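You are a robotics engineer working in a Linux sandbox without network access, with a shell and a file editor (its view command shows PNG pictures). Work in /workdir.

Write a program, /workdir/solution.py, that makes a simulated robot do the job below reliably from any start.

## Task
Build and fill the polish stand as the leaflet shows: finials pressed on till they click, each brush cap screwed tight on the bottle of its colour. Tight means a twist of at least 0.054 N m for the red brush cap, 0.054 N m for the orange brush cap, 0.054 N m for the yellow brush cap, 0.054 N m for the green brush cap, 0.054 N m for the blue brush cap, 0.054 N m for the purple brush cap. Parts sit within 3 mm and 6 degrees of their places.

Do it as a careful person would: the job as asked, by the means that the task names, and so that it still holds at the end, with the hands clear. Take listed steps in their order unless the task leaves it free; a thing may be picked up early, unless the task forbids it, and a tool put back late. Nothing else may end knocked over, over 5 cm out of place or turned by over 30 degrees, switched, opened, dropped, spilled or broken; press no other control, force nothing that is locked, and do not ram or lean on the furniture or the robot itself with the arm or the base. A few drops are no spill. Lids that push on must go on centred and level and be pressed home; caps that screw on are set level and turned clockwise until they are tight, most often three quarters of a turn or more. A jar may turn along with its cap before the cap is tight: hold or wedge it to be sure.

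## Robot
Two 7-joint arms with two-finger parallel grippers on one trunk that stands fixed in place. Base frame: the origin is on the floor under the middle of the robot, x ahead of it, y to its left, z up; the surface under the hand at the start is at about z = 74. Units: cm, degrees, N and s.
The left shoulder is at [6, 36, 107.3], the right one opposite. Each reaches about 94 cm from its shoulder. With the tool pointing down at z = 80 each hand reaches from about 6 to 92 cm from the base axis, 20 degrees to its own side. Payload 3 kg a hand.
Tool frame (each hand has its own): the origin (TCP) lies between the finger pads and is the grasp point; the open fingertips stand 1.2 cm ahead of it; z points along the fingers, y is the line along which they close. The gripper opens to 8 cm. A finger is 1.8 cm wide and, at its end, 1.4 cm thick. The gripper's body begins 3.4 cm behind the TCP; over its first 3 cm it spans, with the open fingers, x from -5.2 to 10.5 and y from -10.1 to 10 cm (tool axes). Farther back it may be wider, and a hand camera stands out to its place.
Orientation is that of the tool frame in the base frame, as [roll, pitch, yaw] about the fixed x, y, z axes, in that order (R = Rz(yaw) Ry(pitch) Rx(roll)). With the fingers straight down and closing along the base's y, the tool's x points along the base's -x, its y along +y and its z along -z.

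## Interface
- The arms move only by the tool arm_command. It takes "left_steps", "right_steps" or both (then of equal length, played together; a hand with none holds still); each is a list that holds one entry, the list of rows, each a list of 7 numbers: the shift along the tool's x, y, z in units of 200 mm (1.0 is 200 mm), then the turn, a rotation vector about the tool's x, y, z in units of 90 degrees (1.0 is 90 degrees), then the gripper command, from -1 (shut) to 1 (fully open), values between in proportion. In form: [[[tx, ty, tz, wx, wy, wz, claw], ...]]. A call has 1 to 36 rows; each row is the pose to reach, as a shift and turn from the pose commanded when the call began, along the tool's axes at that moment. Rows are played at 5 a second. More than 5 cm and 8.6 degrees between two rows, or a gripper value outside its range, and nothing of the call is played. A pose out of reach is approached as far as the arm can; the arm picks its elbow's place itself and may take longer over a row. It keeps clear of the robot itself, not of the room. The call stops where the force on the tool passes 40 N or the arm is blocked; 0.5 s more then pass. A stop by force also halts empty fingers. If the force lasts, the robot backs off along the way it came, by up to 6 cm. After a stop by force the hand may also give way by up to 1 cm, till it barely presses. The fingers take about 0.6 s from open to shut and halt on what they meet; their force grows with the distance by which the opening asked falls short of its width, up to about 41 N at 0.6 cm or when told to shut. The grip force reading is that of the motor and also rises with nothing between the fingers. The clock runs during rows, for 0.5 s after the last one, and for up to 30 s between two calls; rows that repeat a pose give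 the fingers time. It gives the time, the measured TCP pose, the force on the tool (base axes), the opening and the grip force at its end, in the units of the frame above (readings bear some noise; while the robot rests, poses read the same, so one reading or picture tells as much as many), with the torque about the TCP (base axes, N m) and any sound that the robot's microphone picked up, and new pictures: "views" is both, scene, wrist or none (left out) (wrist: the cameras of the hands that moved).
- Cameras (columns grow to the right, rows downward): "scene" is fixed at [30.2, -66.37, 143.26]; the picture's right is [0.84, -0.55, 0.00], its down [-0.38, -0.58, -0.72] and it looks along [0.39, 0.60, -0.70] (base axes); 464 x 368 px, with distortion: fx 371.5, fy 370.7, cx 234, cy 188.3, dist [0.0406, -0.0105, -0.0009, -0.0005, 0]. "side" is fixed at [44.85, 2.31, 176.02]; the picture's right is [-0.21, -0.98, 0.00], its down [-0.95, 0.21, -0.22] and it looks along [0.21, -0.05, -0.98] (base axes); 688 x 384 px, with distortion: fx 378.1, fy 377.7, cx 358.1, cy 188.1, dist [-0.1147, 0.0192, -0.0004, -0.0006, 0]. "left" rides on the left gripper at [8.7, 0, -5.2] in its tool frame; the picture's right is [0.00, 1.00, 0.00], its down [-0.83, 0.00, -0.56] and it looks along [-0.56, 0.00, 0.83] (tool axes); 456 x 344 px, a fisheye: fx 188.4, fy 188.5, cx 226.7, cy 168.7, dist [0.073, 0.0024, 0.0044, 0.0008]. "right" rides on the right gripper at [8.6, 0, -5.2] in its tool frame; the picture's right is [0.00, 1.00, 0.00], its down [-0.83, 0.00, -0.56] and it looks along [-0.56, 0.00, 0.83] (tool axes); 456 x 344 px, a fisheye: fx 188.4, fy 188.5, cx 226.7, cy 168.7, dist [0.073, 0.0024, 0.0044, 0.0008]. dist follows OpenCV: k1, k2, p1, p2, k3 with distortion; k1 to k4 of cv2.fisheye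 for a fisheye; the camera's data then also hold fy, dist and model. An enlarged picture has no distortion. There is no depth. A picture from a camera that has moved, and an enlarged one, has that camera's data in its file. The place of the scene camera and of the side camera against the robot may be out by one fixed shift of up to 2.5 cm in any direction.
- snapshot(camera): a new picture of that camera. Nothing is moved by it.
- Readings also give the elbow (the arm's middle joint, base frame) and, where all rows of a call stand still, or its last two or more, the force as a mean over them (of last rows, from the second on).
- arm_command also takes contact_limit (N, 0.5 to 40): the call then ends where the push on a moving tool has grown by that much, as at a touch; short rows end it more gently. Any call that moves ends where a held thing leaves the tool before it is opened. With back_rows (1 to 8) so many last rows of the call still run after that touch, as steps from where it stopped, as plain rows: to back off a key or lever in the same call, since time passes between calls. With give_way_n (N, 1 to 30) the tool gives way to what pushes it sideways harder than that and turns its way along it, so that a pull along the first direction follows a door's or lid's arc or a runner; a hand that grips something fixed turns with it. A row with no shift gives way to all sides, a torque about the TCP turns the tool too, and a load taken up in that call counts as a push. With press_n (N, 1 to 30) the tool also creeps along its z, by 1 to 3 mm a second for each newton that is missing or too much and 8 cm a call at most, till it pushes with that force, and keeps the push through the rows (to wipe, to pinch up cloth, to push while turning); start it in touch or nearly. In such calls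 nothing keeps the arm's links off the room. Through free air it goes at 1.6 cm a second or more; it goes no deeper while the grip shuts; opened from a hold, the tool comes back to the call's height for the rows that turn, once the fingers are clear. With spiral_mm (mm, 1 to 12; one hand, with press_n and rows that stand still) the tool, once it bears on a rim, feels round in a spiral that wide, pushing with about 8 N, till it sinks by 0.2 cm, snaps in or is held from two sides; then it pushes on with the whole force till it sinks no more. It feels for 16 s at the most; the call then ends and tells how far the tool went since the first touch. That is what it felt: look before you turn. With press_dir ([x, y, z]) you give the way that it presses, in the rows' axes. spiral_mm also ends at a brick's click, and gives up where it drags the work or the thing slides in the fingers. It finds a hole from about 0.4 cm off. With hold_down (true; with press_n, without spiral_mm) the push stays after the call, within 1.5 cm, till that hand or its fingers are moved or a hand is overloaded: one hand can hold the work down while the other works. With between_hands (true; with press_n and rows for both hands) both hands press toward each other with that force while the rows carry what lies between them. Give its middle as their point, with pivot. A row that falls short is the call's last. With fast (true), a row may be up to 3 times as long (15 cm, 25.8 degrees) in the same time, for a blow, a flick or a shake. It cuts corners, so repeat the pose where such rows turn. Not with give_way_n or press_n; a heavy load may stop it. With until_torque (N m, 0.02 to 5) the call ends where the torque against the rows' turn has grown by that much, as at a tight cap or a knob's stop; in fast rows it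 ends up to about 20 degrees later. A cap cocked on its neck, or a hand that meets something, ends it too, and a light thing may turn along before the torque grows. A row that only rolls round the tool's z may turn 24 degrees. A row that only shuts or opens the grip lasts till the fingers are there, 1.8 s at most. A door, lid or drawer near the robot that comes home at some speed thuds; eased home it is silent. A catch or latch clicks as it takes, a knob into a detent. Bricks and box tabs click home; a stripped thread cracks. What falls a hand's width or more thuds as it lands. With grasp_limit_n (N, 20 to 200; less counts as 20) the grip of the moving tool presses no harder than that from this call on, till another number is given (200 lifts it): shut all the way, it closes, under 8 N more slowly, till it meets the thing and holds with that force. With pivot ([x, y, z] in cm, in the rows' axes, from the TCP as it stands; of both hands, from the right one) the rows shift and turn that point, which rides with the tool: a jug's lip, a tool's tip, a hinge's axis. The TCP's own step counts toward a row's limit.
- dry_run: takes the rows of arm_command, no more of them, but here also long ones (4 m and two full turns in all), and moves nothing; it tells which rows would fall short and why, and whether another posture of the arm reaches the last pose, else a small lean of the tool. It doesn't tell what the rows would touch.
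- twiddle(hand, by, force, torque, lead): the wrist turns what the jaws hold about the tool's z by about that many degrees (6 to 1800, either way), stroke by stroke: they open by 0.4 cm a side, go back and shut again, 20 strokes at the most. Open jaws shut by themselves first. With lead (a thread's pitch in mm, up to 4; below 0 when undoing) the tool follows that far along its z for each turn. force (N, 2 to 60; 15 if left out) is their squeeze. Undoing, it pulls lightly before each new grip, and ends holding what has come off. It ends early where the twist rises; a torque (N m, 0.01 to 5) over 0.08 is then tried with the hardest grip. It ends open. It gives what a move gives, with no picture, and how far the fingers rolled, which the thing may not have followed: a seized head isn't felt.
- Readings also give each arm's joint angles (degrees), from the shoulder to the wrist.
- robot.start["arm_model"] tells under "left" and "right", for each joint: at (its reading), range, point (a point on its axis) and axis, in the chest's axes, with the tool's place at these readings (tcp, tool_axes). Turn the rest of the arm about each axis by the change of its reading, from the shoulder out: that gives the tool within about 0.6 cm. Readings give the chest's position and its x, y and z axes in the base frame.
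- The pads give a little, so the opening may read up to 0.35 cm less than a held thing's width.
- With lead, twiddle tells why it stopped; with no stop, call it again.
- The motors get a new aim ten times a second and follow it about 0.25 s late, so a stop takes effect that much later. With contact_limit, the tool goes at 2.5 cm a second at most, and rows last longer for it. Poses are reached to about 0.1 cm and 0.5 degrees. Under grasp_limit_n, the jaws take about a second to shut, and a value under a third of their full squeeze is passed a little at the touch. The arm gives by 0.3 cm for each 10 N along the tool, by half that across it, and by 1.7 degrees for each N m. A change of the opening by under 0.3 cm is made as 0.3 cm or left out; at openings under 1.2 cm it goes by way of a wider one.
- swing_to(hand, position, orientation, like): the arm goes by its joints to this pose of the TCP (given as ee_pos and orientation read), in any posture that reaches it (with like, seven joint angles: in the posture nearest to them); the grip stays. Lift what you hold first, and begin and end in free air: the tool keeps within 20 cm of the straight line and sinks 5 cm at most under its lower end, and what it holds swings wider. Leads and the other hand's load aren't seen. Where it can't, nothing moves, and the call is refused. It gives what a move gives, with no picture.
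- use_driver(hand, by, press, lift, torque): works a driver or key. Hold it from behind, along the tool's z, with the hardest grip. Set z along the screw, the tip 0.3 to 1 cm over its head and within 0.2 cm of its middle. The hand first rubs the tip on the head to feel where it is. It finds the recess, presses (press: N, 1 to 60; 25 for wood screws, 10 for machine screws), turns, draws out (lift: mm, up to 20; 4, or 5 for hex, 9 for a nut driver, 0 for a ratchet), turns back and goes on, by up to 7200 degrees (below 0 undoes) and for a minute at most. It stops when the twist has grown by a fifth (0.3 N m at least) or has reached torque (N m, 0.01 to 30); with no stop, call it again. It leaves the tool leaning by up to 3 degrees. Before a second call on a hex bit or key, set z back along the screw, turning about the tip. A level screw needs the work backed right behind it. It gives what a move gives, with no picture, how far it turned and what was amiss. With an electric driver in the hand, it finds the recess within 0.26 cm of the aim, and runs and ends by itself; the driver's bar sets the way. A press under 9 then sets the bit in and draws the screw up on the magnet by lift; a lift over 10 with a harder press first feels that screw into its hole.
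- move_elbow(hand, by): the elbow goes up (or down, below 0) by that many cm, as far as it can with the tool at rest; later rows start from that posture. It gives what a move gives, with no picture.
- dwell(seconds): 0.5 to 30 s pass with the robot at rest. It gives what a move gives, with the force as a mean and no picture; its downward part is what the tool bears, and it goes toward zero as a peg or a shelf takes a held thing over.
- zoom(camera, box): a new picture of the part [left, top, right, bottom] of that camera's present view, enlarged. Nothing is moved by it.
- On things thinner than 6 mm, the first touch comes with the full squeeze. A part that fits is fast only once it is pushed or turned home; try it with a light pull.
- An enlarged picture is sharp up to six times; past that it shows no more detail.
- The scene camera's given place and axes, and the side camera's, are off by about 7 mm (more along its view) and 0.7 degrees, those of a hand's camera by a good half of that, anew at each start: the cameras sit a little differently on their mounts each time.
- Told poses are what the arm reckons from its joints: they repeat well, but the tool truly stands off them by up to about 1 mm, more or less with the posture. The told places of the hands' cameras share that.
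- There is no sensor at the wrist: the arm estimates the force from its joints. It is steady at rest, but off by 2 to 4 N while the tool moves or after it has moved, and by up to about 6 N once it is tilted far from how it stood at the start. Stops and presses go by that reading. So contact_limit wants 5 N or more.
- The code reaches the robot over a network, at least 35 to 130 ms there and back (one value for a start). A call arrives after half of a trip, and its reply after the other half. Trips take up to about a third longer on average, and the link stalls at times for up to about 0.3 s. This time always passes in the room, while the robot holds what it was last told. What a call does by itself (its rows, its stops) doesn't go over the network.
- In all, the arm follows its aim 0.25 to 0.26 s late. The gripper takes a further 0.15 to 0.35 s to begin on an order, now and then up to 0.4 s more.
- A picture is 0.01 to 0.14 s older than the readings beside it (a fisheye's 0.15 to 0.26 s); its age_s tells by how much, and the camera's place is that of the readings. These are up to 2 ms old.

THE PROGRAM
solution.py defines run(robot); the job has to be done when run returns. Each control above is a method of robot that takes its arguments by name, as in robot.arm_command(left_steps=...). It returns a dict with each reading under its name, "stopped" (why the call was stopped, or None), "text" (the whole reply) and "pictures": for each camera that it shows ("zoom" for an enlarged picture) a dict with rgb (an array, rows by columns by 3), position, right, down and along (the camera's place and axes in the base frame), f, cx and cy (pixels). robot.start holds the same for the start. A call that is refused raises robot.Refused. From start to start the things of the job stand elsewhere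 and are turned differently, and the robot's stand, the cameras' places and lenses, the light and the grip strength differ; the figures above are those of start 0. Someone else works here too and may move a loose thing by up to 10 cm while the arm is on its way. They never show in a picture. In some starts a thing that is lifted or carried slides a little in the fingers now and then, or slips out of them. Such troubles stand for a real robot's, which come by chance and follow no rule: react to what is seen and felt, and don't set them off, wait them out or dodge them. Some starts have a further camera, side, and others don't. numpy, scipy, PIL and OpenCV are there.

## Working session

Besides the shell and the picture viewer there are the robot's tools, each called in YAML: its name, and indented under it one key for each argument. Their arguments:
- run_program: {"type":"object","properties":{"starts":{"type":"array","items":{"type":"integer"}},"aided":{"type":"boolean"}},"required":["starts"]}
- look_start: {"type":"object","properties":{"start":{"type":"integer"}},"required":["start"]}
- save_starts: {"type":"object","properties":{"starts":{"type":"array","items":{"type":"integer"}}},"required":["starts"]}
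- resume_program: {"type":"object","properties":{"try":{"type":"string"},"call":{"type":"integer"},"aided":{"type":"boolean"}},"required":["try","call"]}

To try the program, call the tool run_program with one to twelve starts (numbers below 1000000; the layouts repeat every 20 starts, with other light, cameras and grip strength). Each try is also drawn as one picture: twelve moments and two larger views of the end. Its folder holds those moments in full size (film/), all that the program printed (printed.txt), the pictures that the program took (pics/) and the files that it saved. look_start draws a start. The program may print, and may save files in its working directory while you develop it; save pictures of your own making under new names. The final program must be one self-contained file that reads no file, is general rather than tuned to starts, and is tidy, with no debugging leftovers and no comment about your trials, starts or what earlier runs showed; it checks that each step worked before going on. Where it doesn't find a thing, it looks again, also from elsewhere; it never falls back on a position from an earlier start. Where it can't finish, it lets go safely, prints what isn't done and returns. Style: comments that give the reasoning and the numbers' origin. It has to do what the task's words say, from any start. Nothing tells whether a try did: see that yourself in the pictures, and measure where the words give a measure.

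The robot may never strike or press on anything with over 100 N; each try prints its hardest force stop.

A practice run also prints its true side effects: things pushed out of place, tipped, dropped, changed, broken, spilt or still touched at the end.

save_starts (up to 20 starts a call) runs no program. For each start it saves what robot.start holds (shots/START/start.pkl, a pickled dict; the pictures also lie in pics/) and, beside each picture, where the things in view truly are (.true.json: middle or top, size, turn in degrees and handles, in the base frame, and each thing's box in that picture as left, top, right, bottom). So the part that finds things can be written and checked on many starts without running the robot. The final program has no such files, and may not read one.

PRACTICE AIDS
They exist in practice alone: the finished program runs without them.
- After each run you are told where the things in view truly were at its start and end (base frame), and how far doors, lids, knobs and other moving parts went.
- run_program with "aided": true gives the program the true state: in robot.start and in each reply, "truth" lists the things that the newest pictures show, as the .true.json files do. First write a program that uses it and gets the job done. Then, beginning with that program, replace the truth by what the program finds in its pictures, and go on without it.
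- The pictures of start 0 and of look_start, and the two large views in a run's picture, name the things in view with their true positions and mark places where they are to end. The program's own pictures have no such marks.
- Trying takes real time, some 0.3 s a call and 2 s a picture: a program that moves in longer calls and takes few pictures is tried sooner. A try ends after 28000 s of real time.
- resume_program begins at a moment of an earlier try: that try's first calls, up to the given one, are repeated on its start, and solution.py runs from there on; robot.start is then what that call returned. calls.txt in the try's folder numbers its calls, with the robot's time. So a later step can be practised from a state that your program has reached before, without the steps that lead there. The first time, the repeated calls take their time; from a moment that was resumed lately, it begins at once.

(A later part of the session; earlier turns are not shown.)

View /workdir/v/a.png

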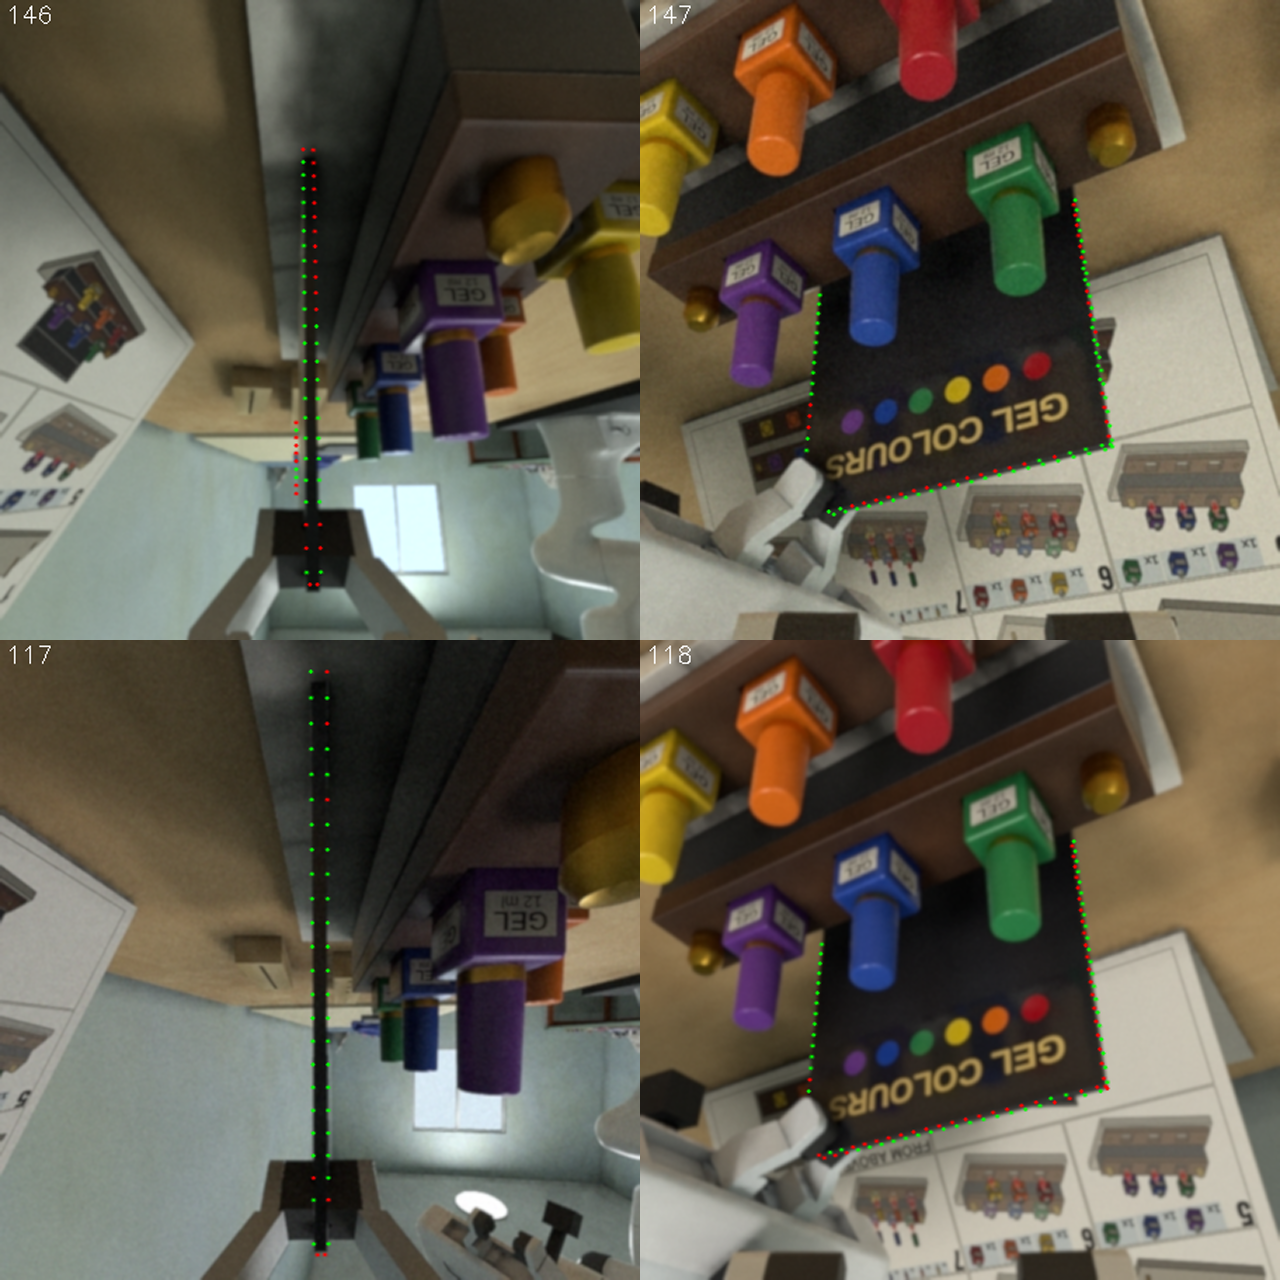

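```bash
cd /workdir; wc -l src/*.py; cat src/a_geometry.py src/b_shapes.py src/c_parts.py
```

```text
    70 src/a_geometry.py
   155 src/b_shapes.py
   107 src/c_parts.py
   159 src/d_vision.py
   203 src/e_search.py
   332 src/f_arm.py
   102 src/g_plan.py
   294 src/h_scene.py
   363 src/i_job.py
   192 src/j_steps.py
  1977 total
import collections
import contextlib
import functools
import heapq
import itertools
import math
import types

import cv2
import numpy as np
from numpy.linalg import inv
from scipy.spatial.transform import Rotation

# ----------------------------------------------------------------------------------------------
# Poses are 4 x 4 matrices; lengths are in cm and angles in degrees throughout.
# ----------------------------------------------------------------------------------------------

TABLE = 74.0  # height of the table top, from the task sheet
X, Y, Z = np.eye(3)


def pose(position=(0, 0, 0), rotation=np.eye(3)):
    T = np.eye(4)
    T[:3, :3], T[:3, 3] = rotation, position
    return T


def shift(x=0.0, y=0.0, z=0.0):
    return pose((x, y, z))


def turn(vector):
    """A turn given as a rotation vector."""
    return pose(rotation=Rotation.from_rotvec(vector, degrees=True).as_matrix())


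def turn_of(T):
    """The rotation vector of a pose."""
    return Rotation.from_matrix(T[:3, :3]).as_rotvec(degrees=True)


def apply(T, points):
    return points @ T[:3, :3].T + T[:3, 3]


def screw(step):
    """A small shift (three numbers) and turn (three more) as a pose."""
    return pose(step[:3]) @ turn(step[3:])


def unit(v):
    return v / (np.linalg.norm(v, axis=-1, keepdims=True) + 1e-12)


def norm(v):
    return float(np.linalg.norm(v))


def wrap(angle):
    return (angle + 180) % 360 - 180


def spread(low, high, step):
    """Evenly spaced values from low to high, about one step apart."""
    return np.linspace(low, high, max(2, round((high - low) / step) + 1))


def grid(*axes):
    return np.stack(np.meshgrid(*axes, indexing="ij"), -1).reshape(-1, len(axes))


# ----------------------------------------------------------------------------------------------
# Shapes. One model per kind of thing serves for finding it, measuring it and keeping clear of it.
# ----------------------------------------------------------------------------------------------

# A solid is the room between five pairs of planes, which makes a box or an eight-sided prism.
FACES = np.array([X, Y, Z, unit(X + Y), unit(X - Y)])


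class Shape:
    """Geometry in the thing's own frame: z up from its underside, x along its length.

    turns lists the turns about z that leave it looking the same; step is the spacing of the
    points that stand for its surface.
    """

    def __init__(self, turns=(0,), step=1.0):
        self.turns, self.step = turns, step
        self.centres, self.halves = np.zeros((0, 3)), np.zeros((0, 5))
        self.edges = np.zeros((0, 16))  # point, tangent, two normals, rounding, two weights, solid
        self.limbs = np.zeros((0, 8))  # axis x, y, radius, z, normal r, normal z, side, solid
        self.skin = np.zeros((0, 7))  # point, normal, solid
        self.painted = []  # the solids that have the thing's own colour

    def solid(self, centre, half, is_round=False):
        corner = half[0] if is_round else (half[0] + half[1]) / math.sqrt(2)
        self.centres = np.vstack([self.centres, centre])
        self.halves = np.vstack([self.halves, [*half, corner, corner]])
        return self

    def _rows(self, *columns):
        count = max(len(c) for c in columns if np.ndim(c) == 2)
        columns += (len(self.centres) - 1,)
        return np.hstack([np.broadcast_to(c, (count, np.size(c) if np.ndim(c) < 2 else c.shape[1]))
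                          for c in columns])

    def edge(self, points, tangent, first, second, rounding=0.0, weights=(1, 0.3)):
        """An edge between faces with these normals. Seen as an outline it is sharp; seen as a
        crease between two lit faces it is soft, hence a weight for either case."""
        core = points - rounding * (first + second)
        self.edges = np.vstack([self.edges, self._rows(core, tangent, first, second, rounding, weights)])

    def line(self, start, end, first, second, rounding=0.0, weights=(1, 0.3)):
        start, end = np.array(start, float), np.array(end, float)
        length = norm(end - start)
        inset = min(0.3, length / 4) / length  # corners are rounded, so stay off them
        along = spread(inset, 1 - inset, 0.6 * self.step / length)[:, None]
        self.edge(start + along * (end - start), unit(end - start), first, second, rounding, weights)

    def frame(self, x, y, z, hx, hy, face=Z, outward=1, rounding=0.0, weights=(1, 0.3)):
        """The rim of a rectangle: of a block, or with outward = -1 of a hole."""
        for side, along, reach, half in ((X, Y, hx, hy), (Y, X, hy, hx)):
            for sign in (-1, 1):
                middle = np.array([x, y, z]) + sign * reach * side
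                self.line(middle - half * along, middle + half * along, face, outward * sign * side,
                          rounding, weights)

    def ring(self, x, y, z, radius, face=Z, outward=1, rounding=0.0, weights=(1, 0.3)):
        """The rim of a circle; without a face it is a painted band."""
        angle = np.radians(np.arange(0, 360, 15))
        out = np.c_[np.cos(angle), np.sin(angle), 0 * angle]
        self.edge([x, y, z] + radius * out, np.cross(Z, out), out if face is None else face,
                  outward * out, rounding, weights)

    def box(self, hx, hy, bottom, top, rounding=0.1, painted=True, foot=0.3):
        half, centre = np.array([hx, hy, (top - bottom) / 2]), np.array([0, 0, (top + bottom) / 2])
        self.solid(centre, half)
        self.painted += [len(self.centres) - 1] * painted
        self.frame(0, 0, top, hx, hy, Z, 1, rounding)
        self.frame(0, 0, bottom, hx, hy, -Z, 1, rounding, (foot, 0.3))  # shadow blurs the foot
        for sx, sy in itertools.product((-1, 1), repeat=2):
            self.line((sx * hx, sy * hy, bottom), (sx * hx, sy * hy, top), sx * X, sy * Y, rounding)
        for axis, sign in itertools.product(range(3), (-1, 1)):
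            inner = np.maximum(half - 0.25, half / 2)
            spans = [[sign * half[k]] if k == axis else spread(-inner[k], inner[k], self.step)
                     for k in range(3)]
            self.skin = np.vstack([self.skin, self._rows(centre + grid(*spans), sign * FACES[axis])])
        return self

    def lathe(self, x, y, profile, rounding=0.0, painted=True, foot=0.3):
        """A round body with this profile of (radius, height), from the bottom up."""
        (low_r, bottom), (top_r, top) = profile[0], profile[-1]
        widest = max(r for r, _ in profile)
        self.solid((x, y, (top + bottom) / 2), (widest, widest, (top - bottom) / 2), True)
        self.painted += [len(self.centres) - 1] * painted
        angle = np.radians(np.arange(0, 360, 30))
        out = np.c_[np.cos(angle), np.sin(angle), 0 * angle]
        for (r0, z0), (r1, z1) in zip(profile, profile[1:]):
            nr, nz = unit(np.array([z1 - z0, r0 - r1]))
            for f in spread(0.12, 0.88, 0.3 / (z1 - z0)):
                r, z = r0 + f * (r1 - r0), z0 + f * (z1 - z0)
                self.limbs = np.vstack([self.limbs, self._rows(x, y, r, z, nr, nz, np.array([[-1], [1]]))])
                self.skin = np.vstack([self.skin, self._rows([x, y, z] + r * out, nr * out + nz * Z)])
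        self.skin = np.vstack([self.skin, self._rows([x, y, top] + 0.6 * top_r * out, Z)])
        self.ring(x, y, top, top_r, Z, 1, rounding)
        self.ring(x, y, bottom, low_r, -Z, 1, 0.0, (foot, 0.3))
        return self

    def bare(self, where):
        """Marks the surface points of holes, labels and print, where the colour is not to be seen."""
        self.skin[where(*self.skin[:, :3].T), 6] = -1
        return self

    def outline(self, eye):
        """The edges that face an eye: points, tangents, outward normals (zero for creases),
        weights and the solid of each."""
        core, tangent, first, second = np.split(self.edges[:, :12], 4, axis=1)
        rounding, as_outline, as_crease, solid = self.edges[:, 12:].T
        sight = unit(eye - core)
        lit_first, lit_second = (first * sight).sum(1) > 0.02, (second * sight).sum(1) > 0.02
        crease = (lit_first & lit_second)[:, None]
        middle, across = unit(first + second), unit(np.cross(tangent, sight))
        across *= np.sign((across * middle).sum(1))[:, None]
        points = core + rounding[:, None] * np.where(crease, middle, across)
        weight = np.where(crease[:, 0], as_crease, as_outline) * (lit_first | lit_second)

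        # The outline of a round body runs where its normal is square to the line of sight.
        x, y, radius, z, nr, nz, side, limb_solid = self.limbs.T
        cosine = (radius - nz * (eye[2] - z) / nr) / (np.hypot(eye[0] - x, eye[1] - y) + 1e-9)
        angle = np.arctan2(eye[1] - y, eye[0] - x) + side * np.arccos(np.clip(cosine, -1, 1))
        out = np.c_[np.cos(angle), np.sin(angle), 0 * angle]
        nr, nz = nr[:, None], nz[:, None]
        result = (np.vstack([points, np.c_[x, y, z] + radius[:, None] * out]),
                  np.vstack([tangent, nr * Z - nz * out]),
                  np.vstack([across * ~crease, nr * out + nz * Z]),
                  np.r_[weight, abs(cosine) < 0.95], np.r_[solid, limb_solid].astype(int))
        return [column[result[3] > 0] for column in result]

    def distances(self, points):
        """How far each point lies outside the shape (a little short beside corners)."""
        offsets = abs((points @ FACES.T)[:, None] - self.centres @ FACES.T)
        return (offsets - self.halves).max(2).min(1)

    def cloud(self):
        """Points all over the surface, the edges among them."""
        edges = self.edges[:, :3] + self.edges[:, 12:13] * (self.edges[:, 6:9] + self.edges[:, 9:12])
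        return np.vstack([edges, self.skin[:, :3]])

    def corners(self):
        signs = grid((-1, 1), (-1, 1), (-1, 1))
        return self.centres[:, None] + signs * self.halves[:, None, :3]

    def hides(self, eye, points, own_solid=None, grow=0.06):
        """Which points it covers from the eye. The last 0.4 cm of each line of sight are left out,
        so that a thing does not hide what merely stands on it."""
        sight = points - eye
        sight = (sight - 0.4 * unit(sight)) @ FACES.T + 1e-9
        start = (self.centres - eye) @ FACES.T
        one, other = ((start + s * (self.halves + grow)) / sight[:, None] for s in (-1, 1))
        enter, leave = np.minimum(one, other).max(2), np.maximum(one, other).min(2)
        hit = (enter < leave) & (enter < 1) & (enter > 0)
        if own_solid is not None:
            hit[np.arange(len(points)), own_solid] = False
        return hit.any(1)


# The parts' sizes were measured in enlarged pictures from the hand cameras, the depths of holes by
# touch. In the slab's frame x points to the right and y to the back, as the leaflet draws it.
SLAB_HEIGHT, RISER_HEIGHT, BAR_HEIGHT = 2.2, 3.4, 1.4
POST_X, POST_Y, POST_TOP = 9.8, 1.2, 8.0  # the tall posts
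PIN_Y, PIN_TOP = -5.0, 3.9  # the short pins in front of them
SLOT_Y, SLOT_DEPTH = 6.2, 1.6
WELL_PITCH, WELL_HALF = 6.0, 1.37
FINIAL_HEIGHT, NECK_TOP, CAP_HEIGHT, STEM = 1.82, 4.7, 3.57, 2.8
RACK_HEIGHT, RACK_PITCH = 3.4, 4.2
SIGN_HALF, SIGN_HEIGHT, HOLDER_HEIGHT, HOLDER_FLOOR = 7.0, 16.5, 2.95, 0.4
ROUND = tuple(range(0, 360, 15))
LONG, SMALL = ("riser", "bar", "sign"), ("finial", "bottle", "cap")


def slab_shape():
    shape = Shape((0,), 1.5).box(11.8, 8.0, 0, SLAB_HEIGHT)
    shape.frame(0, SLOT_Y, SLAB_HEIGHT, SIGN_HALF + 0.06, 0.25, Z, -1, 0.0, (1, 0))
    for x, (y, top) in itertools.product((-POST_X, POST_X), ((POST_Y, POST_TOP), (PIN_Y, PIN_TOP))):
        shape.lathe(x, y, [(0.4, SLAB_HEIGHT), (0.4, top - 0.32), (0.29, top - 0.02)], painted=False)
    return shape


def beam_shape(height, wells):
    """The riser or a well bar: a block with a hole for a post near each end."""
    shape = Shape((0, 180), 1.0).box(11.19, 2.29, 0, height, 0.09)
    for x in (-POST_X, POST_X):
        shape.ring(x, 0, height, 0.46, Z, -1, 0.05, (0.5, 0.3))
    for well in wells:
        shape.frame(well, 0, height, WELL_HALF, WELL_HALF, Z, -1, 0.05)
        shape.bare(lambda x, y, z: (abs(x - well) < WELL_HALF + 0.2) & (abs(y) < WELL_HALF + 0.2))
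    return shape


def bottle_shape():
    """A square body on a narrower foot, with a label on each side and an open neck."""
    half, shoulder = 1.31, 3.62
    shape = Shape((0, 90, 180, 270), 0.5).box(half, half, 0, shoulder, 0.27, foot=0)
    shape.frame(0, 0, 0.14, 1.29, 1.29, -Z, 1, 0.03, (0.5, 0.3))
    for out in (X, Y, -X, -Y):
        left, right = (half * out + side * np.cross(Z, out) for side in (-0.9, 0.9))
        label = [left + 1.92 * Z, right + 1.92 * Z, right + 3.03 * Z, left + 3.03 * Z]
        for k in range(4):
            shape.line(label[k - 1], label[k], out, out, 0.0, (0, 1))
    shape.bare(lambda x, y, z: (abs(z - 2.5) < 0.75) | (np.hypot(x, y) < 0.8))
    shape.lathe(0, 0, [(0.615, shoulder), (0.615, NECK_TOP)], painted=False)
    shape.ring(0, 0, NECK_TOP, 0.378, Z, -1, 0.0, (1, 0.7))
    return shape


def cap_shape(with_stem):
    """A brush cap; its frame lies at the rim, so the stem reaches below 0."""
    shape = Shape(ROUND, 0.5).lathe(0, 0, [(0.9, 0), (0.85, CAP_HEIGHT)], 0.11)
    shape.ring(0, 0, 0.42, 0.9, None, weights=(0, 0.4))
    if with_stem:
        stem = [(0.08, -STEM), (0.2, -2.3), (0.19, -1.6), (0.16, -1.5), (0.16, 0)]
        shape.lathe(0, 0, stem, painted=False, foot=0.5)
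        shape.ring(0, 0, -1.55, 0.16, None, weights=(0, 0.5))  # where the black brush begins
    return shape


SHAPES = dict(
    slab=slab_shape(),
    riser=beam_shape(RISER_HEIGHT, ()),
    bar=beam_shape(BAR_HEIGHT, (-WELL_PITCH, 0, WELL_PITCH)),
    finial=Shape(ROUND, 0.4).lathe(0, 0, [(0.8, 0), (0.8, 1.34), (0.5, FINIAL_HEIGHT)]),
    bottle=bottle_shape(),
    cap=cap_shape(True),
    knob=cap_shape(False),  # what shows of a cap in the rack
    rack=Shape((0, 180)).box(12.7, 2.2, 0, RACK_HEIGHT, 0.03),
    sign=Shape().box(SIGN_HALF, 0.2, 0, SIGN_HEIGHT, 0.03, foot=1).bare(lambda x, y, z: z > 10.5),  # its print
    board=Shape((0, 180)).box(SIGN_HALF, 0.2, 0, SIGN_HEIGHT + HOLDER_FLOOR - HOLDER_HEIGHT, 0.03, foot=1),
    holder=Shape((0, 180)).box(8.0, 2.5, 0, HOLDER_HEIGHT, 0.03),  # board is what shows of the sign in it
    leaflet=Shape((0,), 1.5).box(21.0, 0.05, 0, 29.7, 0.0, foot=1).bare(lambda x, y, z: (abs(x) < 20) & (z > 1)))


PADS = 0.4 * Z  # the middle of the pads in the tool frame


@functools.cache
def hand_shape(gap):
    """The hand in the tool frame: sizes from the task sheet, the fingers' taper from pictures."""
    shape = Shape()
    blocks = [(-2.4, 2.4, -10.1, 10.1, -6.0, -3.4), (-2.9, 2.9, -10.1, 10.1, -11.0, -6.0),  # body
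              (-5.2, -2.0, -1.4, 1.4, -8.3, -4.6),  # cable block
              (7.3, 10.8, -1.3, 1.3, -8.4, -5.0), (2.0, 8.0, -1.3, 1.3, -10.3, -7.0)]  # camera, stalk
    for side in (-1, 1):
        for half, inner, outer, back, front in ((0.9, 0, 1.45, -0.75, 1.2), (1.1, 0.2, 2.0, -1.6, -0.75),
                                                (1.15, 0.3, 2.6, -3.4, -1.6)):
            blocks.append((-half, half, *sorted(side * (gap / 2 + y) for y in (inner, outer)), back, front))
    for block in np.reshape(blocks, (-1, 3, 2)):
        shape.solid(block.mean(1), (block[:, 1] - block[:, 0]) / 2)
    return shape.solid((0, 0, -19.0), (5.0, 5.0, 8.0), True)  # wrist


class Thing:
    """Something on the table. Its pose T is None while its place is not known."""

    def __init__(self, kind, colour, name=None, T=None):
        self.kind, self.colour, self.name, self.T = kind, colour, name or kind, T
        self.shape = SHAPES[kind]
        self.base = None  # the thing that it sits on or in
        self.tried = collections.Counter()  # how often each grasp has been used on it

    def corners(self, T=None):
        return apply(self.T if T is None else T, self.shape.corners().reshape(-1, 3))
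```

```bash
cd /workdir; cat src/d_vision.py src/e_search.py
```

```text
# ----------------------------------------------------------------------------------------------
# Pictures and measuring.
# ----------------------------------------------------------------------------------------------

GAMMA = 2.2  # pictures are blurred in linear light, so edges are unbiased only there


def camera_pose(picture):
    axes = np.c_[picture["right"], picture["down"], picture["along"]]
    return pose(picture["position"], Rotation.from_matrix(axes).as_matrix())


class View:
    """An enlarged picture from a hand's camera, which is a plain pinhole picture.

    The true camera pose is sag @ told @ eye.error: the arm's own error in this posture, the pose
    that the robot tells, and the error of the camera's mount.
    """

    def __init__(self, picture, eye, gap):
        self.eye, self.told, self.sag = eye, camera_pose(picture), np.eye(4)
        self.focal, self.centre = picture["f"], np.array([picture["cx"], picture["cy"]]) - 0.5
        self.image = cv2.GaussianBlur((picture["rgb"].astype(np.float32) / 255) ** GAMMA, (0, 0), 0.8)
        self.size = np.array(self.image.shape[1::-1])
        self.hand = hand_shape(gap)
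        self.maps = {}

    @property
    def camera(self):
        return self.sag @ self.told @ self.eye.error

    @property
    def tool(self):
        return self.sag @ self.told @ inv(self.eye.mount)

    def project(self, points):
        local = apply(inv(self.camera), points)
        return local[..., :2] / np.maximum(local[..., 2:], 1e-3) * self.focal + self.centre

    def inside(self, pixels, border=5):
        return ((pixels > border) & (pixels < self.size - 1 - border)).all(-1)

    def unhidden(self, points, things, owner=None, solids=None):
        """Which points lie in the picture with neither a thing nor the fingers in front."""
        eye = self.camera[:3, 3]
        seen = self.inside(self.project(points))
        local = inv(self.tool)
        seen[seen] = ~self.hand.hides(apply(local, eye), apply(local, points[seen]), grow=0.15)
        for thing in things:
            if seen.any():
                local = inv(thing.T)
                seen[seen] = ~thing.shape.hides(apply(local, eye), apply(local, points[seen]),
                                                solids[seen] if thing is owner else None)
        return seen

    def edges(self, thing, things):
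        """The thing's edges that should show: points, tangents and weights."""
        points, tangents, _, weights, solids = thing.shape.outline(apply(inv(thing.T), self.camera[:3, 3]))
        points, tangents = apply(thing.T, points), tangents @ thing.T[:3, :3].T
        seen = self.unhidden(points, things, thing, solids)
        return points[seen], tangents[seen], weights[seen]

    def match(self, points, tangents, reach):
        """Looks across each edge, up to reach pixels, for the step in colour that it makes.
        Gives the direction of the search, how far off the step lies and how distinct it is."""
        pixels = self.project(points)
        along = unit(self.project(points + 0.01 * tangents) - pixels)
        across = np.c_[-along[:, 1], along[:, 0]]
        offsets = np.arange(-reach - 1.5, reach + 1.6, 0.5)
        profile = 0
        for k in (-3, -1.5, 0, 1.5, 3):  # the mean along the edge evens out the grain
            at = (pixels[:, None] + across[:, None] * offsets[:, None] + k * along[:, None]).astype(np.float32)
            profile += cv2.remap(self.image, at, None, cv2.INTER_LINEAR, borderMode=cv2.BORDER_REPLICATE) / 5
        profile *= 255 / GAMMA * (profile.mean(1, keepdims=True) + 0.003) ** (1 / GAMMA - 1)
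        steps, offsets = np.linalg.norm(profile[:, 4:] - profile[:, :-4], axis=2), offsets[3:-3]
        before, here, after = steps[:, :-2], steps[:, 1:-1], steps[:, 2:]
        peaks = (here >= before) & (here > after) & (here > 4)  # smaller steps are grain
        merit = peaks * np.sqrt(here) * np.exp(-(offsets / reach) ** 2)
        best = np.arange(len(points)), merit.argmax(1)
        a, b, c = before[best], here[best], after[best]
        offset = offsets[best[1]] + 0.25 * (a - c) / np.minimum(a - 2 * b + c, -1e-6)
        found = merit[best] > 0
        return across, np.where(found, offset, 0), found * np.minimum(b / 15, 1)


class Freedom:
    """A way in which a fit may move things or cameras: along and about the axes of a frame, each
    with the spread that is expected beforehand (0 holds it still)."""

    def __init__(self, frame, spreads, things=(), views=(), eye=None):
        self.frame, self.spreads = frame, np.array(spreads, float)
        self.things, self.views, self.eye = things, views, eye
        self.total = np.zeros(6)

    def slopes(self, view, thing, points, gradient):
        """How the edges' offsets in this picture change with the six moves, or None."""
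        frame, sign = self.frame, (thing in self.things) - (view in self.views)
        if view.eye is self.eye:
            frame, sign = view.camera, -1
        if not sign:
            return None
        gradient = gradient @ frame[:3, :3]
        return sign * np.c_[gradient, np.radians(np.cross(apply(inv(frame), points), gradient))]

    def move(self, step):
        self.total += step
        motion = self.frame @ screw(step) @ inv(self.frame)
        for thing in self.things:
            thing.T = motion @ thing.T
        for view in self.views:
            view.sag = motion @ view.sag
        if self.eye:
            self.eye.error = self.eye.error @ screw(step)


def fit(views, subjects, things, freedoms, reaches=(0.4, 0.25, 0.15, 0.08, 0.05)):
    """Moves the freedoms till the subjects' edges lie on the steps in the pictures (Gauss-Newton
    with outliers damped). Each round searches within one of the reaches, in cm at the edge.
    Gives for each subject the share of its edges that were found and how many should show."""
    spreads = np.concatenate([f.spreads for f in freedoms]) + 1e-6
    for reach in reaches:
        rows, offsets, weights, widths = [], [], [], []
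        support = {thing: np.zeros(2) for thing in subjects}
        for view, thing in itertools.product(views, subjects):
            points, tangents, weight = view.edges(thing, things)
            if not len(points):
                continue
            camera = view.camera
            local = apply(inv(camera), points)
            scale = view.focal / local[:, 2:]
            width = float(np.clip(reach * np.median(scale), 2, 40))
            across, offset, distinct = view.match(points, tangents, width)
            gradient = np.c_[across, -(across * local[:, :2] / local[:, 2:]).sum(1)] * scale @ camera[:3, :3].T
            slopes = (f.slopes(view, thing, points, gradient) for f in freedoms)
            rows.append(np.hstack([np.zeros((len(points), 6)) if s is None else s for s in slopes]))
            offsets.append(offset)
            # An edge is good to half a pixel, and the models to about 0.02 cm.
            weights.append(weight * distinct / (0.5 ** 2 + (0.02 * scale[:, 0]) ** 2))
            widths.append(np.full(len(points), 0.3 * width))
            support[thing] += (weight * (distinct > 0) * (abs(offset) < 0.6 * width)).sum(), weight.sum()
        if not rows:
            break
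        J, offsets, weights, widths = np.vstack(rows), *map(np.concatenate, (offsets, weights, widths))
        so_far, step = np.concatenate([f.total for f in freedoms]), np.zeros(len(spreads))
        for _ in range(6):
            damped = weights / (1 + ((J @ step - offsets) / widths) ** 2)
            step = np.linalg.solve(J.T @ (J * damped[:, None]) + np.diag(spreads ** -2),
                                   J.T @ (damped * offsets) - so_far / spreads ** 2)
        for freedom, part in zip(freedoms, step.reshape(-1, 6)):
            freedom.move(part)
    return {thing: (found / max(count, 1e-6), count) for thing, (found, count) in support.items()}


def share_found(support):
    """The share of all the edges of a fit's subjects that were found."""
    shares, counts = np.array(list(support.values())).T
    return shares @ counts / (counts.sum() + 1e-6)


# ----------------------------------------------------------------------------------------------
# Finding things by their colour.
# ----------------------------------------------------------------------------------------------

# Colours are judged against the table's, which takes out each camera's cast and exposure. Gloss
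# and blur only pull a colour toward the table's, so its hue holds: (hue, tolerance, least strength).
HUES = dict(red=(20, 18, 0.11), orange=(52, 13, 0.12), yellow=(87, 15, 0.11), brass=(79, 19, 0.085),
            green=(178, 32, 0.07), blue=(260, 11, 0.17), purple=(287, 15, 0.11), white=(246, 22, 0.055))


PRESENT = 0.65  # evidence for a thing in its place is 0.7 to 0.95; for a look-alike it stays under this


def ramp(value, middle, width):
    return np.clip((value - middle) / width + 0.5, 0, 1)


def colour_map(view, colour):
    """How much each pixel looks like this colour, from 0 to 1."""
    if colour not in view.maps:
        red, green, blue = cv2.split((cv2.GaussianBlur(view.image, (0, 0), 1) / view.eye.table) ** (1 / GAMMA))
        total = red + green + blue + 0.05
        redness, warmth, light = (red - green) / total, ((red + green) / 2 - blue) / total, np.log(total / 3)
        strength, hue = np.hypot(redness, warmth), np.degrees(np.arctan2(warmth, redness))
        dull = ramp(-strength, -0.17, 0.04)
        if colour == "black":
            like = dull * ramp(-light, 0.45, 0.2) * ramp(-redness, -0.012, 0.016) * ramp(-warmth - light / 25, 0.04, 0.03)
        elif colour == "brown":
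            like = ramp(-strength, -0.11, 0.04) * ramp(-light, 0.35, 0.2) * ramp(redness - 0.3 * warmth, 0.015, 0.016)
        else:
            middle, tolerance, least = HUES[colour]
            like = ramp(-abs(wrap(hue - middle)), -tolerance, 6) * ramp(strength, least, 0.04)
            if colour == "white":
                like *= dull * ramp(light, -0.6, 0.2)
        view.maps[colour] = like.astype(np.float32)
    return view.maps[colour]


def open_ground(view, thing, things):
    """The pixels in which to look for a thing: not the fingers, nor what has colours like its own."""
    mask = np.ones(view.size[::-1], np.float32)
    hulls = list(apply(view.tool, view.hand.corners()))
    for other in things:
        golden = {thing.colour, other.colour} == {"brass", "yellow"}
        if other is not thing and (other.colour == thing.colour or golden or other.kind in ("leaflet", "sign")):
            hulls += list(apply(other.T, other.shape.corners()))
        elif other.kind == "slab" and thing.colour in ("brass", "yellow"):
            hulls += list(apply(other.T, other.shape.corners()[1:]))
    for hull in hulls:
        if apply(inv(view.camera), hull)[:, 2].min() > 0.5:
            cv2.fillConvexPoly(mask, cv2.convexHull(view.project(hull).round().astype(np.int32)), 0)
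    return mask


def thin(points, count):
    return points[np.unique(np.linspace(0, len(points) - 1, count).astype(int))] if len(points) else points


def likeness(view, thing, mask, T, shifts):
    """For each shift of pose T: how much of the thing's colour lies within its outline, less how
    much lies just outside. A pose that is mostly out of sight counts for less."""
    shape, eye = thing.shape, apply(inv(T), view.camera[:3, 3])
    skin = shape.skin[np.isin(shape.skin[:, 6], shape.painted)]
    skin = skin[(unit(eye - skin[:, :3]) * skin[:, 3:6]).sum(1) > 0.25, :3]
    points, _, outward, _, solids = shape.outline(eye)
    halo = (points + 0.6 * shape.step * outward)[np.isin(solids, shape.painted) & outward.any(1)]
    means = []
    for sample in (skin, halo):
        if not len(sample):
            return np.zeros(len(shifts))
        pixels = view.project(apply(T, thin(sample, 60)) + shifts[:, None]).astype(np.float32)
        seen = cv2.remap(mask, pixels, None, cv2.INTER_NEAREST)
        like = cv2.remap(colour_map(view, thing.colour), pixels, None, cv2.INTER_LINEAR)
        means.append(((like * seen).sum(1) / (seen.sum(1) + 1e-6), seen.mean(1)))
    (inner, inner_seen), (outer, outer_seen) = means
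    enough = 0.25 if thing.kind == "leaflet" else 0.65  # no one picture holds the whole leaflet
    return (inner - outer) * np.minimum(np.minimum(inner_seen, outer_seen) / enough, 1)


def sweep(view, thing, mask, T, frame, reach, step, angles):
    """The best of the poses that T takes when shifted in the frame's x-y plane and turned about
    the frame's z: its likeness and the pose."""
    shifts = grid(spread(-reach, reach, step), spread(-reach, reach, step), [0]) @ frame[:3, :3].T
    best = (-1.0, T)
    for angle in angles:
        turned = frame @ turn(angle * Z) @ inv(frame) @ T
        scores = likeness(view, thing, mask, turned, shifts)
        if scores.max() > best[0]:
            best = (scores.max(), pose(shifts[scores.argmax()]) @ turned)
    return best


def coloured(view, thing, things):
    """The share of the thing's surface that shows its colour, and the share that is in sight."""
    skin = thing.shape.skin[np.isin(thing.shape.skin[:, 6], thing.shape.painted)]
    eye = apply(inv(thing.T), view.camera[:3, 3])
    skin = skin[(unit(eye - skin[:, :3]) * skin[:, 3:6]).sum(1) > 0.25]
    points = apply(thing.T, skin[:, :3])
    seen = view.unhidden(points, things, thing, skin[:, 6].astype(int))
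    if not seen.any():
        return 0.0, 0.0
    columns, rows = view.project(points[seen]).round().astype(int).T
    return colour_map(view, thing.colour)[rows, columns].mean(), seen.mean()


def on_table(thing, reach=0.5, angle=3.0, also=()):
    """The freedom of a thing that rests on something: it may slide and turn."""
    is_round = thing.shape.turns == ROUND and thing.T[2, 2] > 0.9
    return Freedom(pose(thing.T[:3, 3]), (reach, reach, 0, 0, 0, 0 if is_round else angle), [thing, *also])


def glimpses(view, thing, things, rests, area):
    """The poses that suit a thing's colour best in one picture, each with its likeness. rests are
    the poses, at x = y = 0, in which it may lie, each with the turns to try; area is (x from, x to,
    y from, y to)."""
    mask, step = open_ground(view, thing, things), thing.shape.step
    like = colour_map(view, thing.colour) * mask
    middle = thing.shape.centres[0] / (4 if thing.kind == "leaflet" else 1)
    block = 10 * step
    probe = grid(*[spread(-block / 2, block / 2, step)] * 2, [0])
    results = []
    for rest, angles in rests:
        found = []
        for x, y in grid(spread(*area[:2], block), spread(*area[2:], block)):
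            # Most blocks hold none of the colour and need no closer look.
            pixels = view.project(apply(shift(x, y) @ rest, middle) + probe[None]).astype(np.float32)
            if cv2.remap(like, pixels, None, cv2.INTER_NEAREST).sum() > 2:
                found.append(sweep(view, thing, mask, shift(x, y) @ rest, shift(x, y), 0.6 * block, step, angles))
        fine = (angles[1] - angles[0]) / 3 * np.arange(-2, 3) if len(angles) > 1 else [0]
        kept = []
        for score, T in sorted(found, key=lambda f: -f[0]):
            fresh = all(norm(T[:3, 3] - U[:3, 3]) > 3 * step for U in kept)
            if score > 0.3 and len(kept) < 3 and fresh and T[0, 3] < area[1]:  # beyond that is the wall
                kept.append(T)
                results.append(sweep(view, thing, mask, T, pose(T[:3, 3]), step, step / 4, fine))
    return results


def weigh(views, thing, things, starts, freedom=on_table, reaches=(0.4, 0.3, 0.2, 0.12)):
    """Fits a thing to the pictures from each of these poses. Gives the best evidence, which is the
    mean of the shares of its edges and of its colour that show, and the pose that has it. Where
    too little of it is in sight to tell, the evidence is 0."""
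    best = (0.0, starts[0])
    for T in starts:
        trial = Thing(thing.kind, thing.colour, T=T)
        company = [other for other in things if other is not thing] + [trial]
        support, _ = fit(views, [trial], company, [freedom(trial)], reaches)[trial]
        share, sight = np.array([coloured(view, trial, company) for view in views]).T
        if sight.max() > (0.1 if thing.kind == "leaflet" else 0.3):
            evidence = (support + (share * sight).sum() / sight.sum()) / 2
            if evidence > best[0] + 0.01:  # among equals the earlier start is the likelier
                best = (evidence, trial.T)
    return best


def near(thing, T):
    """Starts for a fit round a pose. The long edges of a long thing fit anywhere along it, and
    the leaflet's print blurs its colour so much that it may be half its length off."""
    reach = 21 if thing.kind == "leaflet" else 1.4 if thing.shape.halves[0, 0] > 5 else 0
    return [T @ shift(x) for x in sorted(np.arange(-reach, reach + 0.1, 0.7), key=abs)]


def search(views, thing, things, rests, area, freedom=on_table):
    """Looks for a thing in some pictures. Gives its pose, or None."""
    others = [other for other in things if other is not thing]
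    candidates = [glimpse for view in views for glimpse in glimpses(view, thing, others, rests, area)]
    best, best_pose = 0, None
    for score, T in sorted(candidates, key=lambda c: -c[0])[:8]:
        evidence, T = weigh(views, thing, others, [T], freedom)
        if evidence > PRESENT and evidence + score / 3 > best:
            best, best_pose = evidence + score / 3, T
    return None if best_pose is None else weigh(views, thing, others, near(thing, best_pose), freedom)[1]


def slid_to(views, thing, things, tool, grip, first):
    """The pose of a held thing that has slid or swung between the pads, or None if it still lies
    at grip. The search starts from first, its pose when grasped, so a false find can be undone.

    Only edges count here, since colours are all gloss from so near. Nearly all edges of a true
    pose are found, and nearly half of a false one by chance, so a missing edge tells about three
    times as much as a found one.
    """
    def fitted(start, reaches=(0.25, 0.18, 0.12, 0.08)):
        trial = Thing(thing.kind, thing.colour, T=tool @ start)
        company = [other for other in things if other is not thing] + [trial]
        between_pads = Freedom(tool, (0.3, 0.05, 0.3, 0.4, 4, 0.4), [trial])
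        share, count = fit(views, [trial], company, [between_pads], reaches)[trial]
        way = norm((inv(tool) @ trial.T @ inv(first))[:3, 3])  # among equals the shorter slide is the likelier
        return count * (4 * share - 3) - 5 * way, share, count, trial.T

    still, share, count, _ = fitted(grip, (0.1, 0.08))
    note("in hand", share, count)
    if share > 0.9:
        return None
    down = -unit(tool[2, :3] * (1, 0, 1))  # the way that its weight draws it along the pads
    swings = spread(-9, 9, 1.5 if thing.kind in LONG else 4.5)  # half a step is within reach at its far end
    starts = [pose(aside * np.cross(Y, down) + drop * down) @ turn(swing * Y) @ first
              for aside, drop, swing in grid(spread(-1, 1, 0.5), spread(-0.5, 2.5, 0.5), swings)]
    gripped = [start for start in starts if thing.shape.distances(apply(inv(start), PADS[None])) < 0.5]
    best, share, _, T = max(map(fitted, [grip] + gripped), key=lambda result: result[0])
    note("slid?", still, best, share, vec(inv(tool) @ T @ inv(grip)))
    return T if best > max(0, still + 6 + 0.2 * count) else None
```

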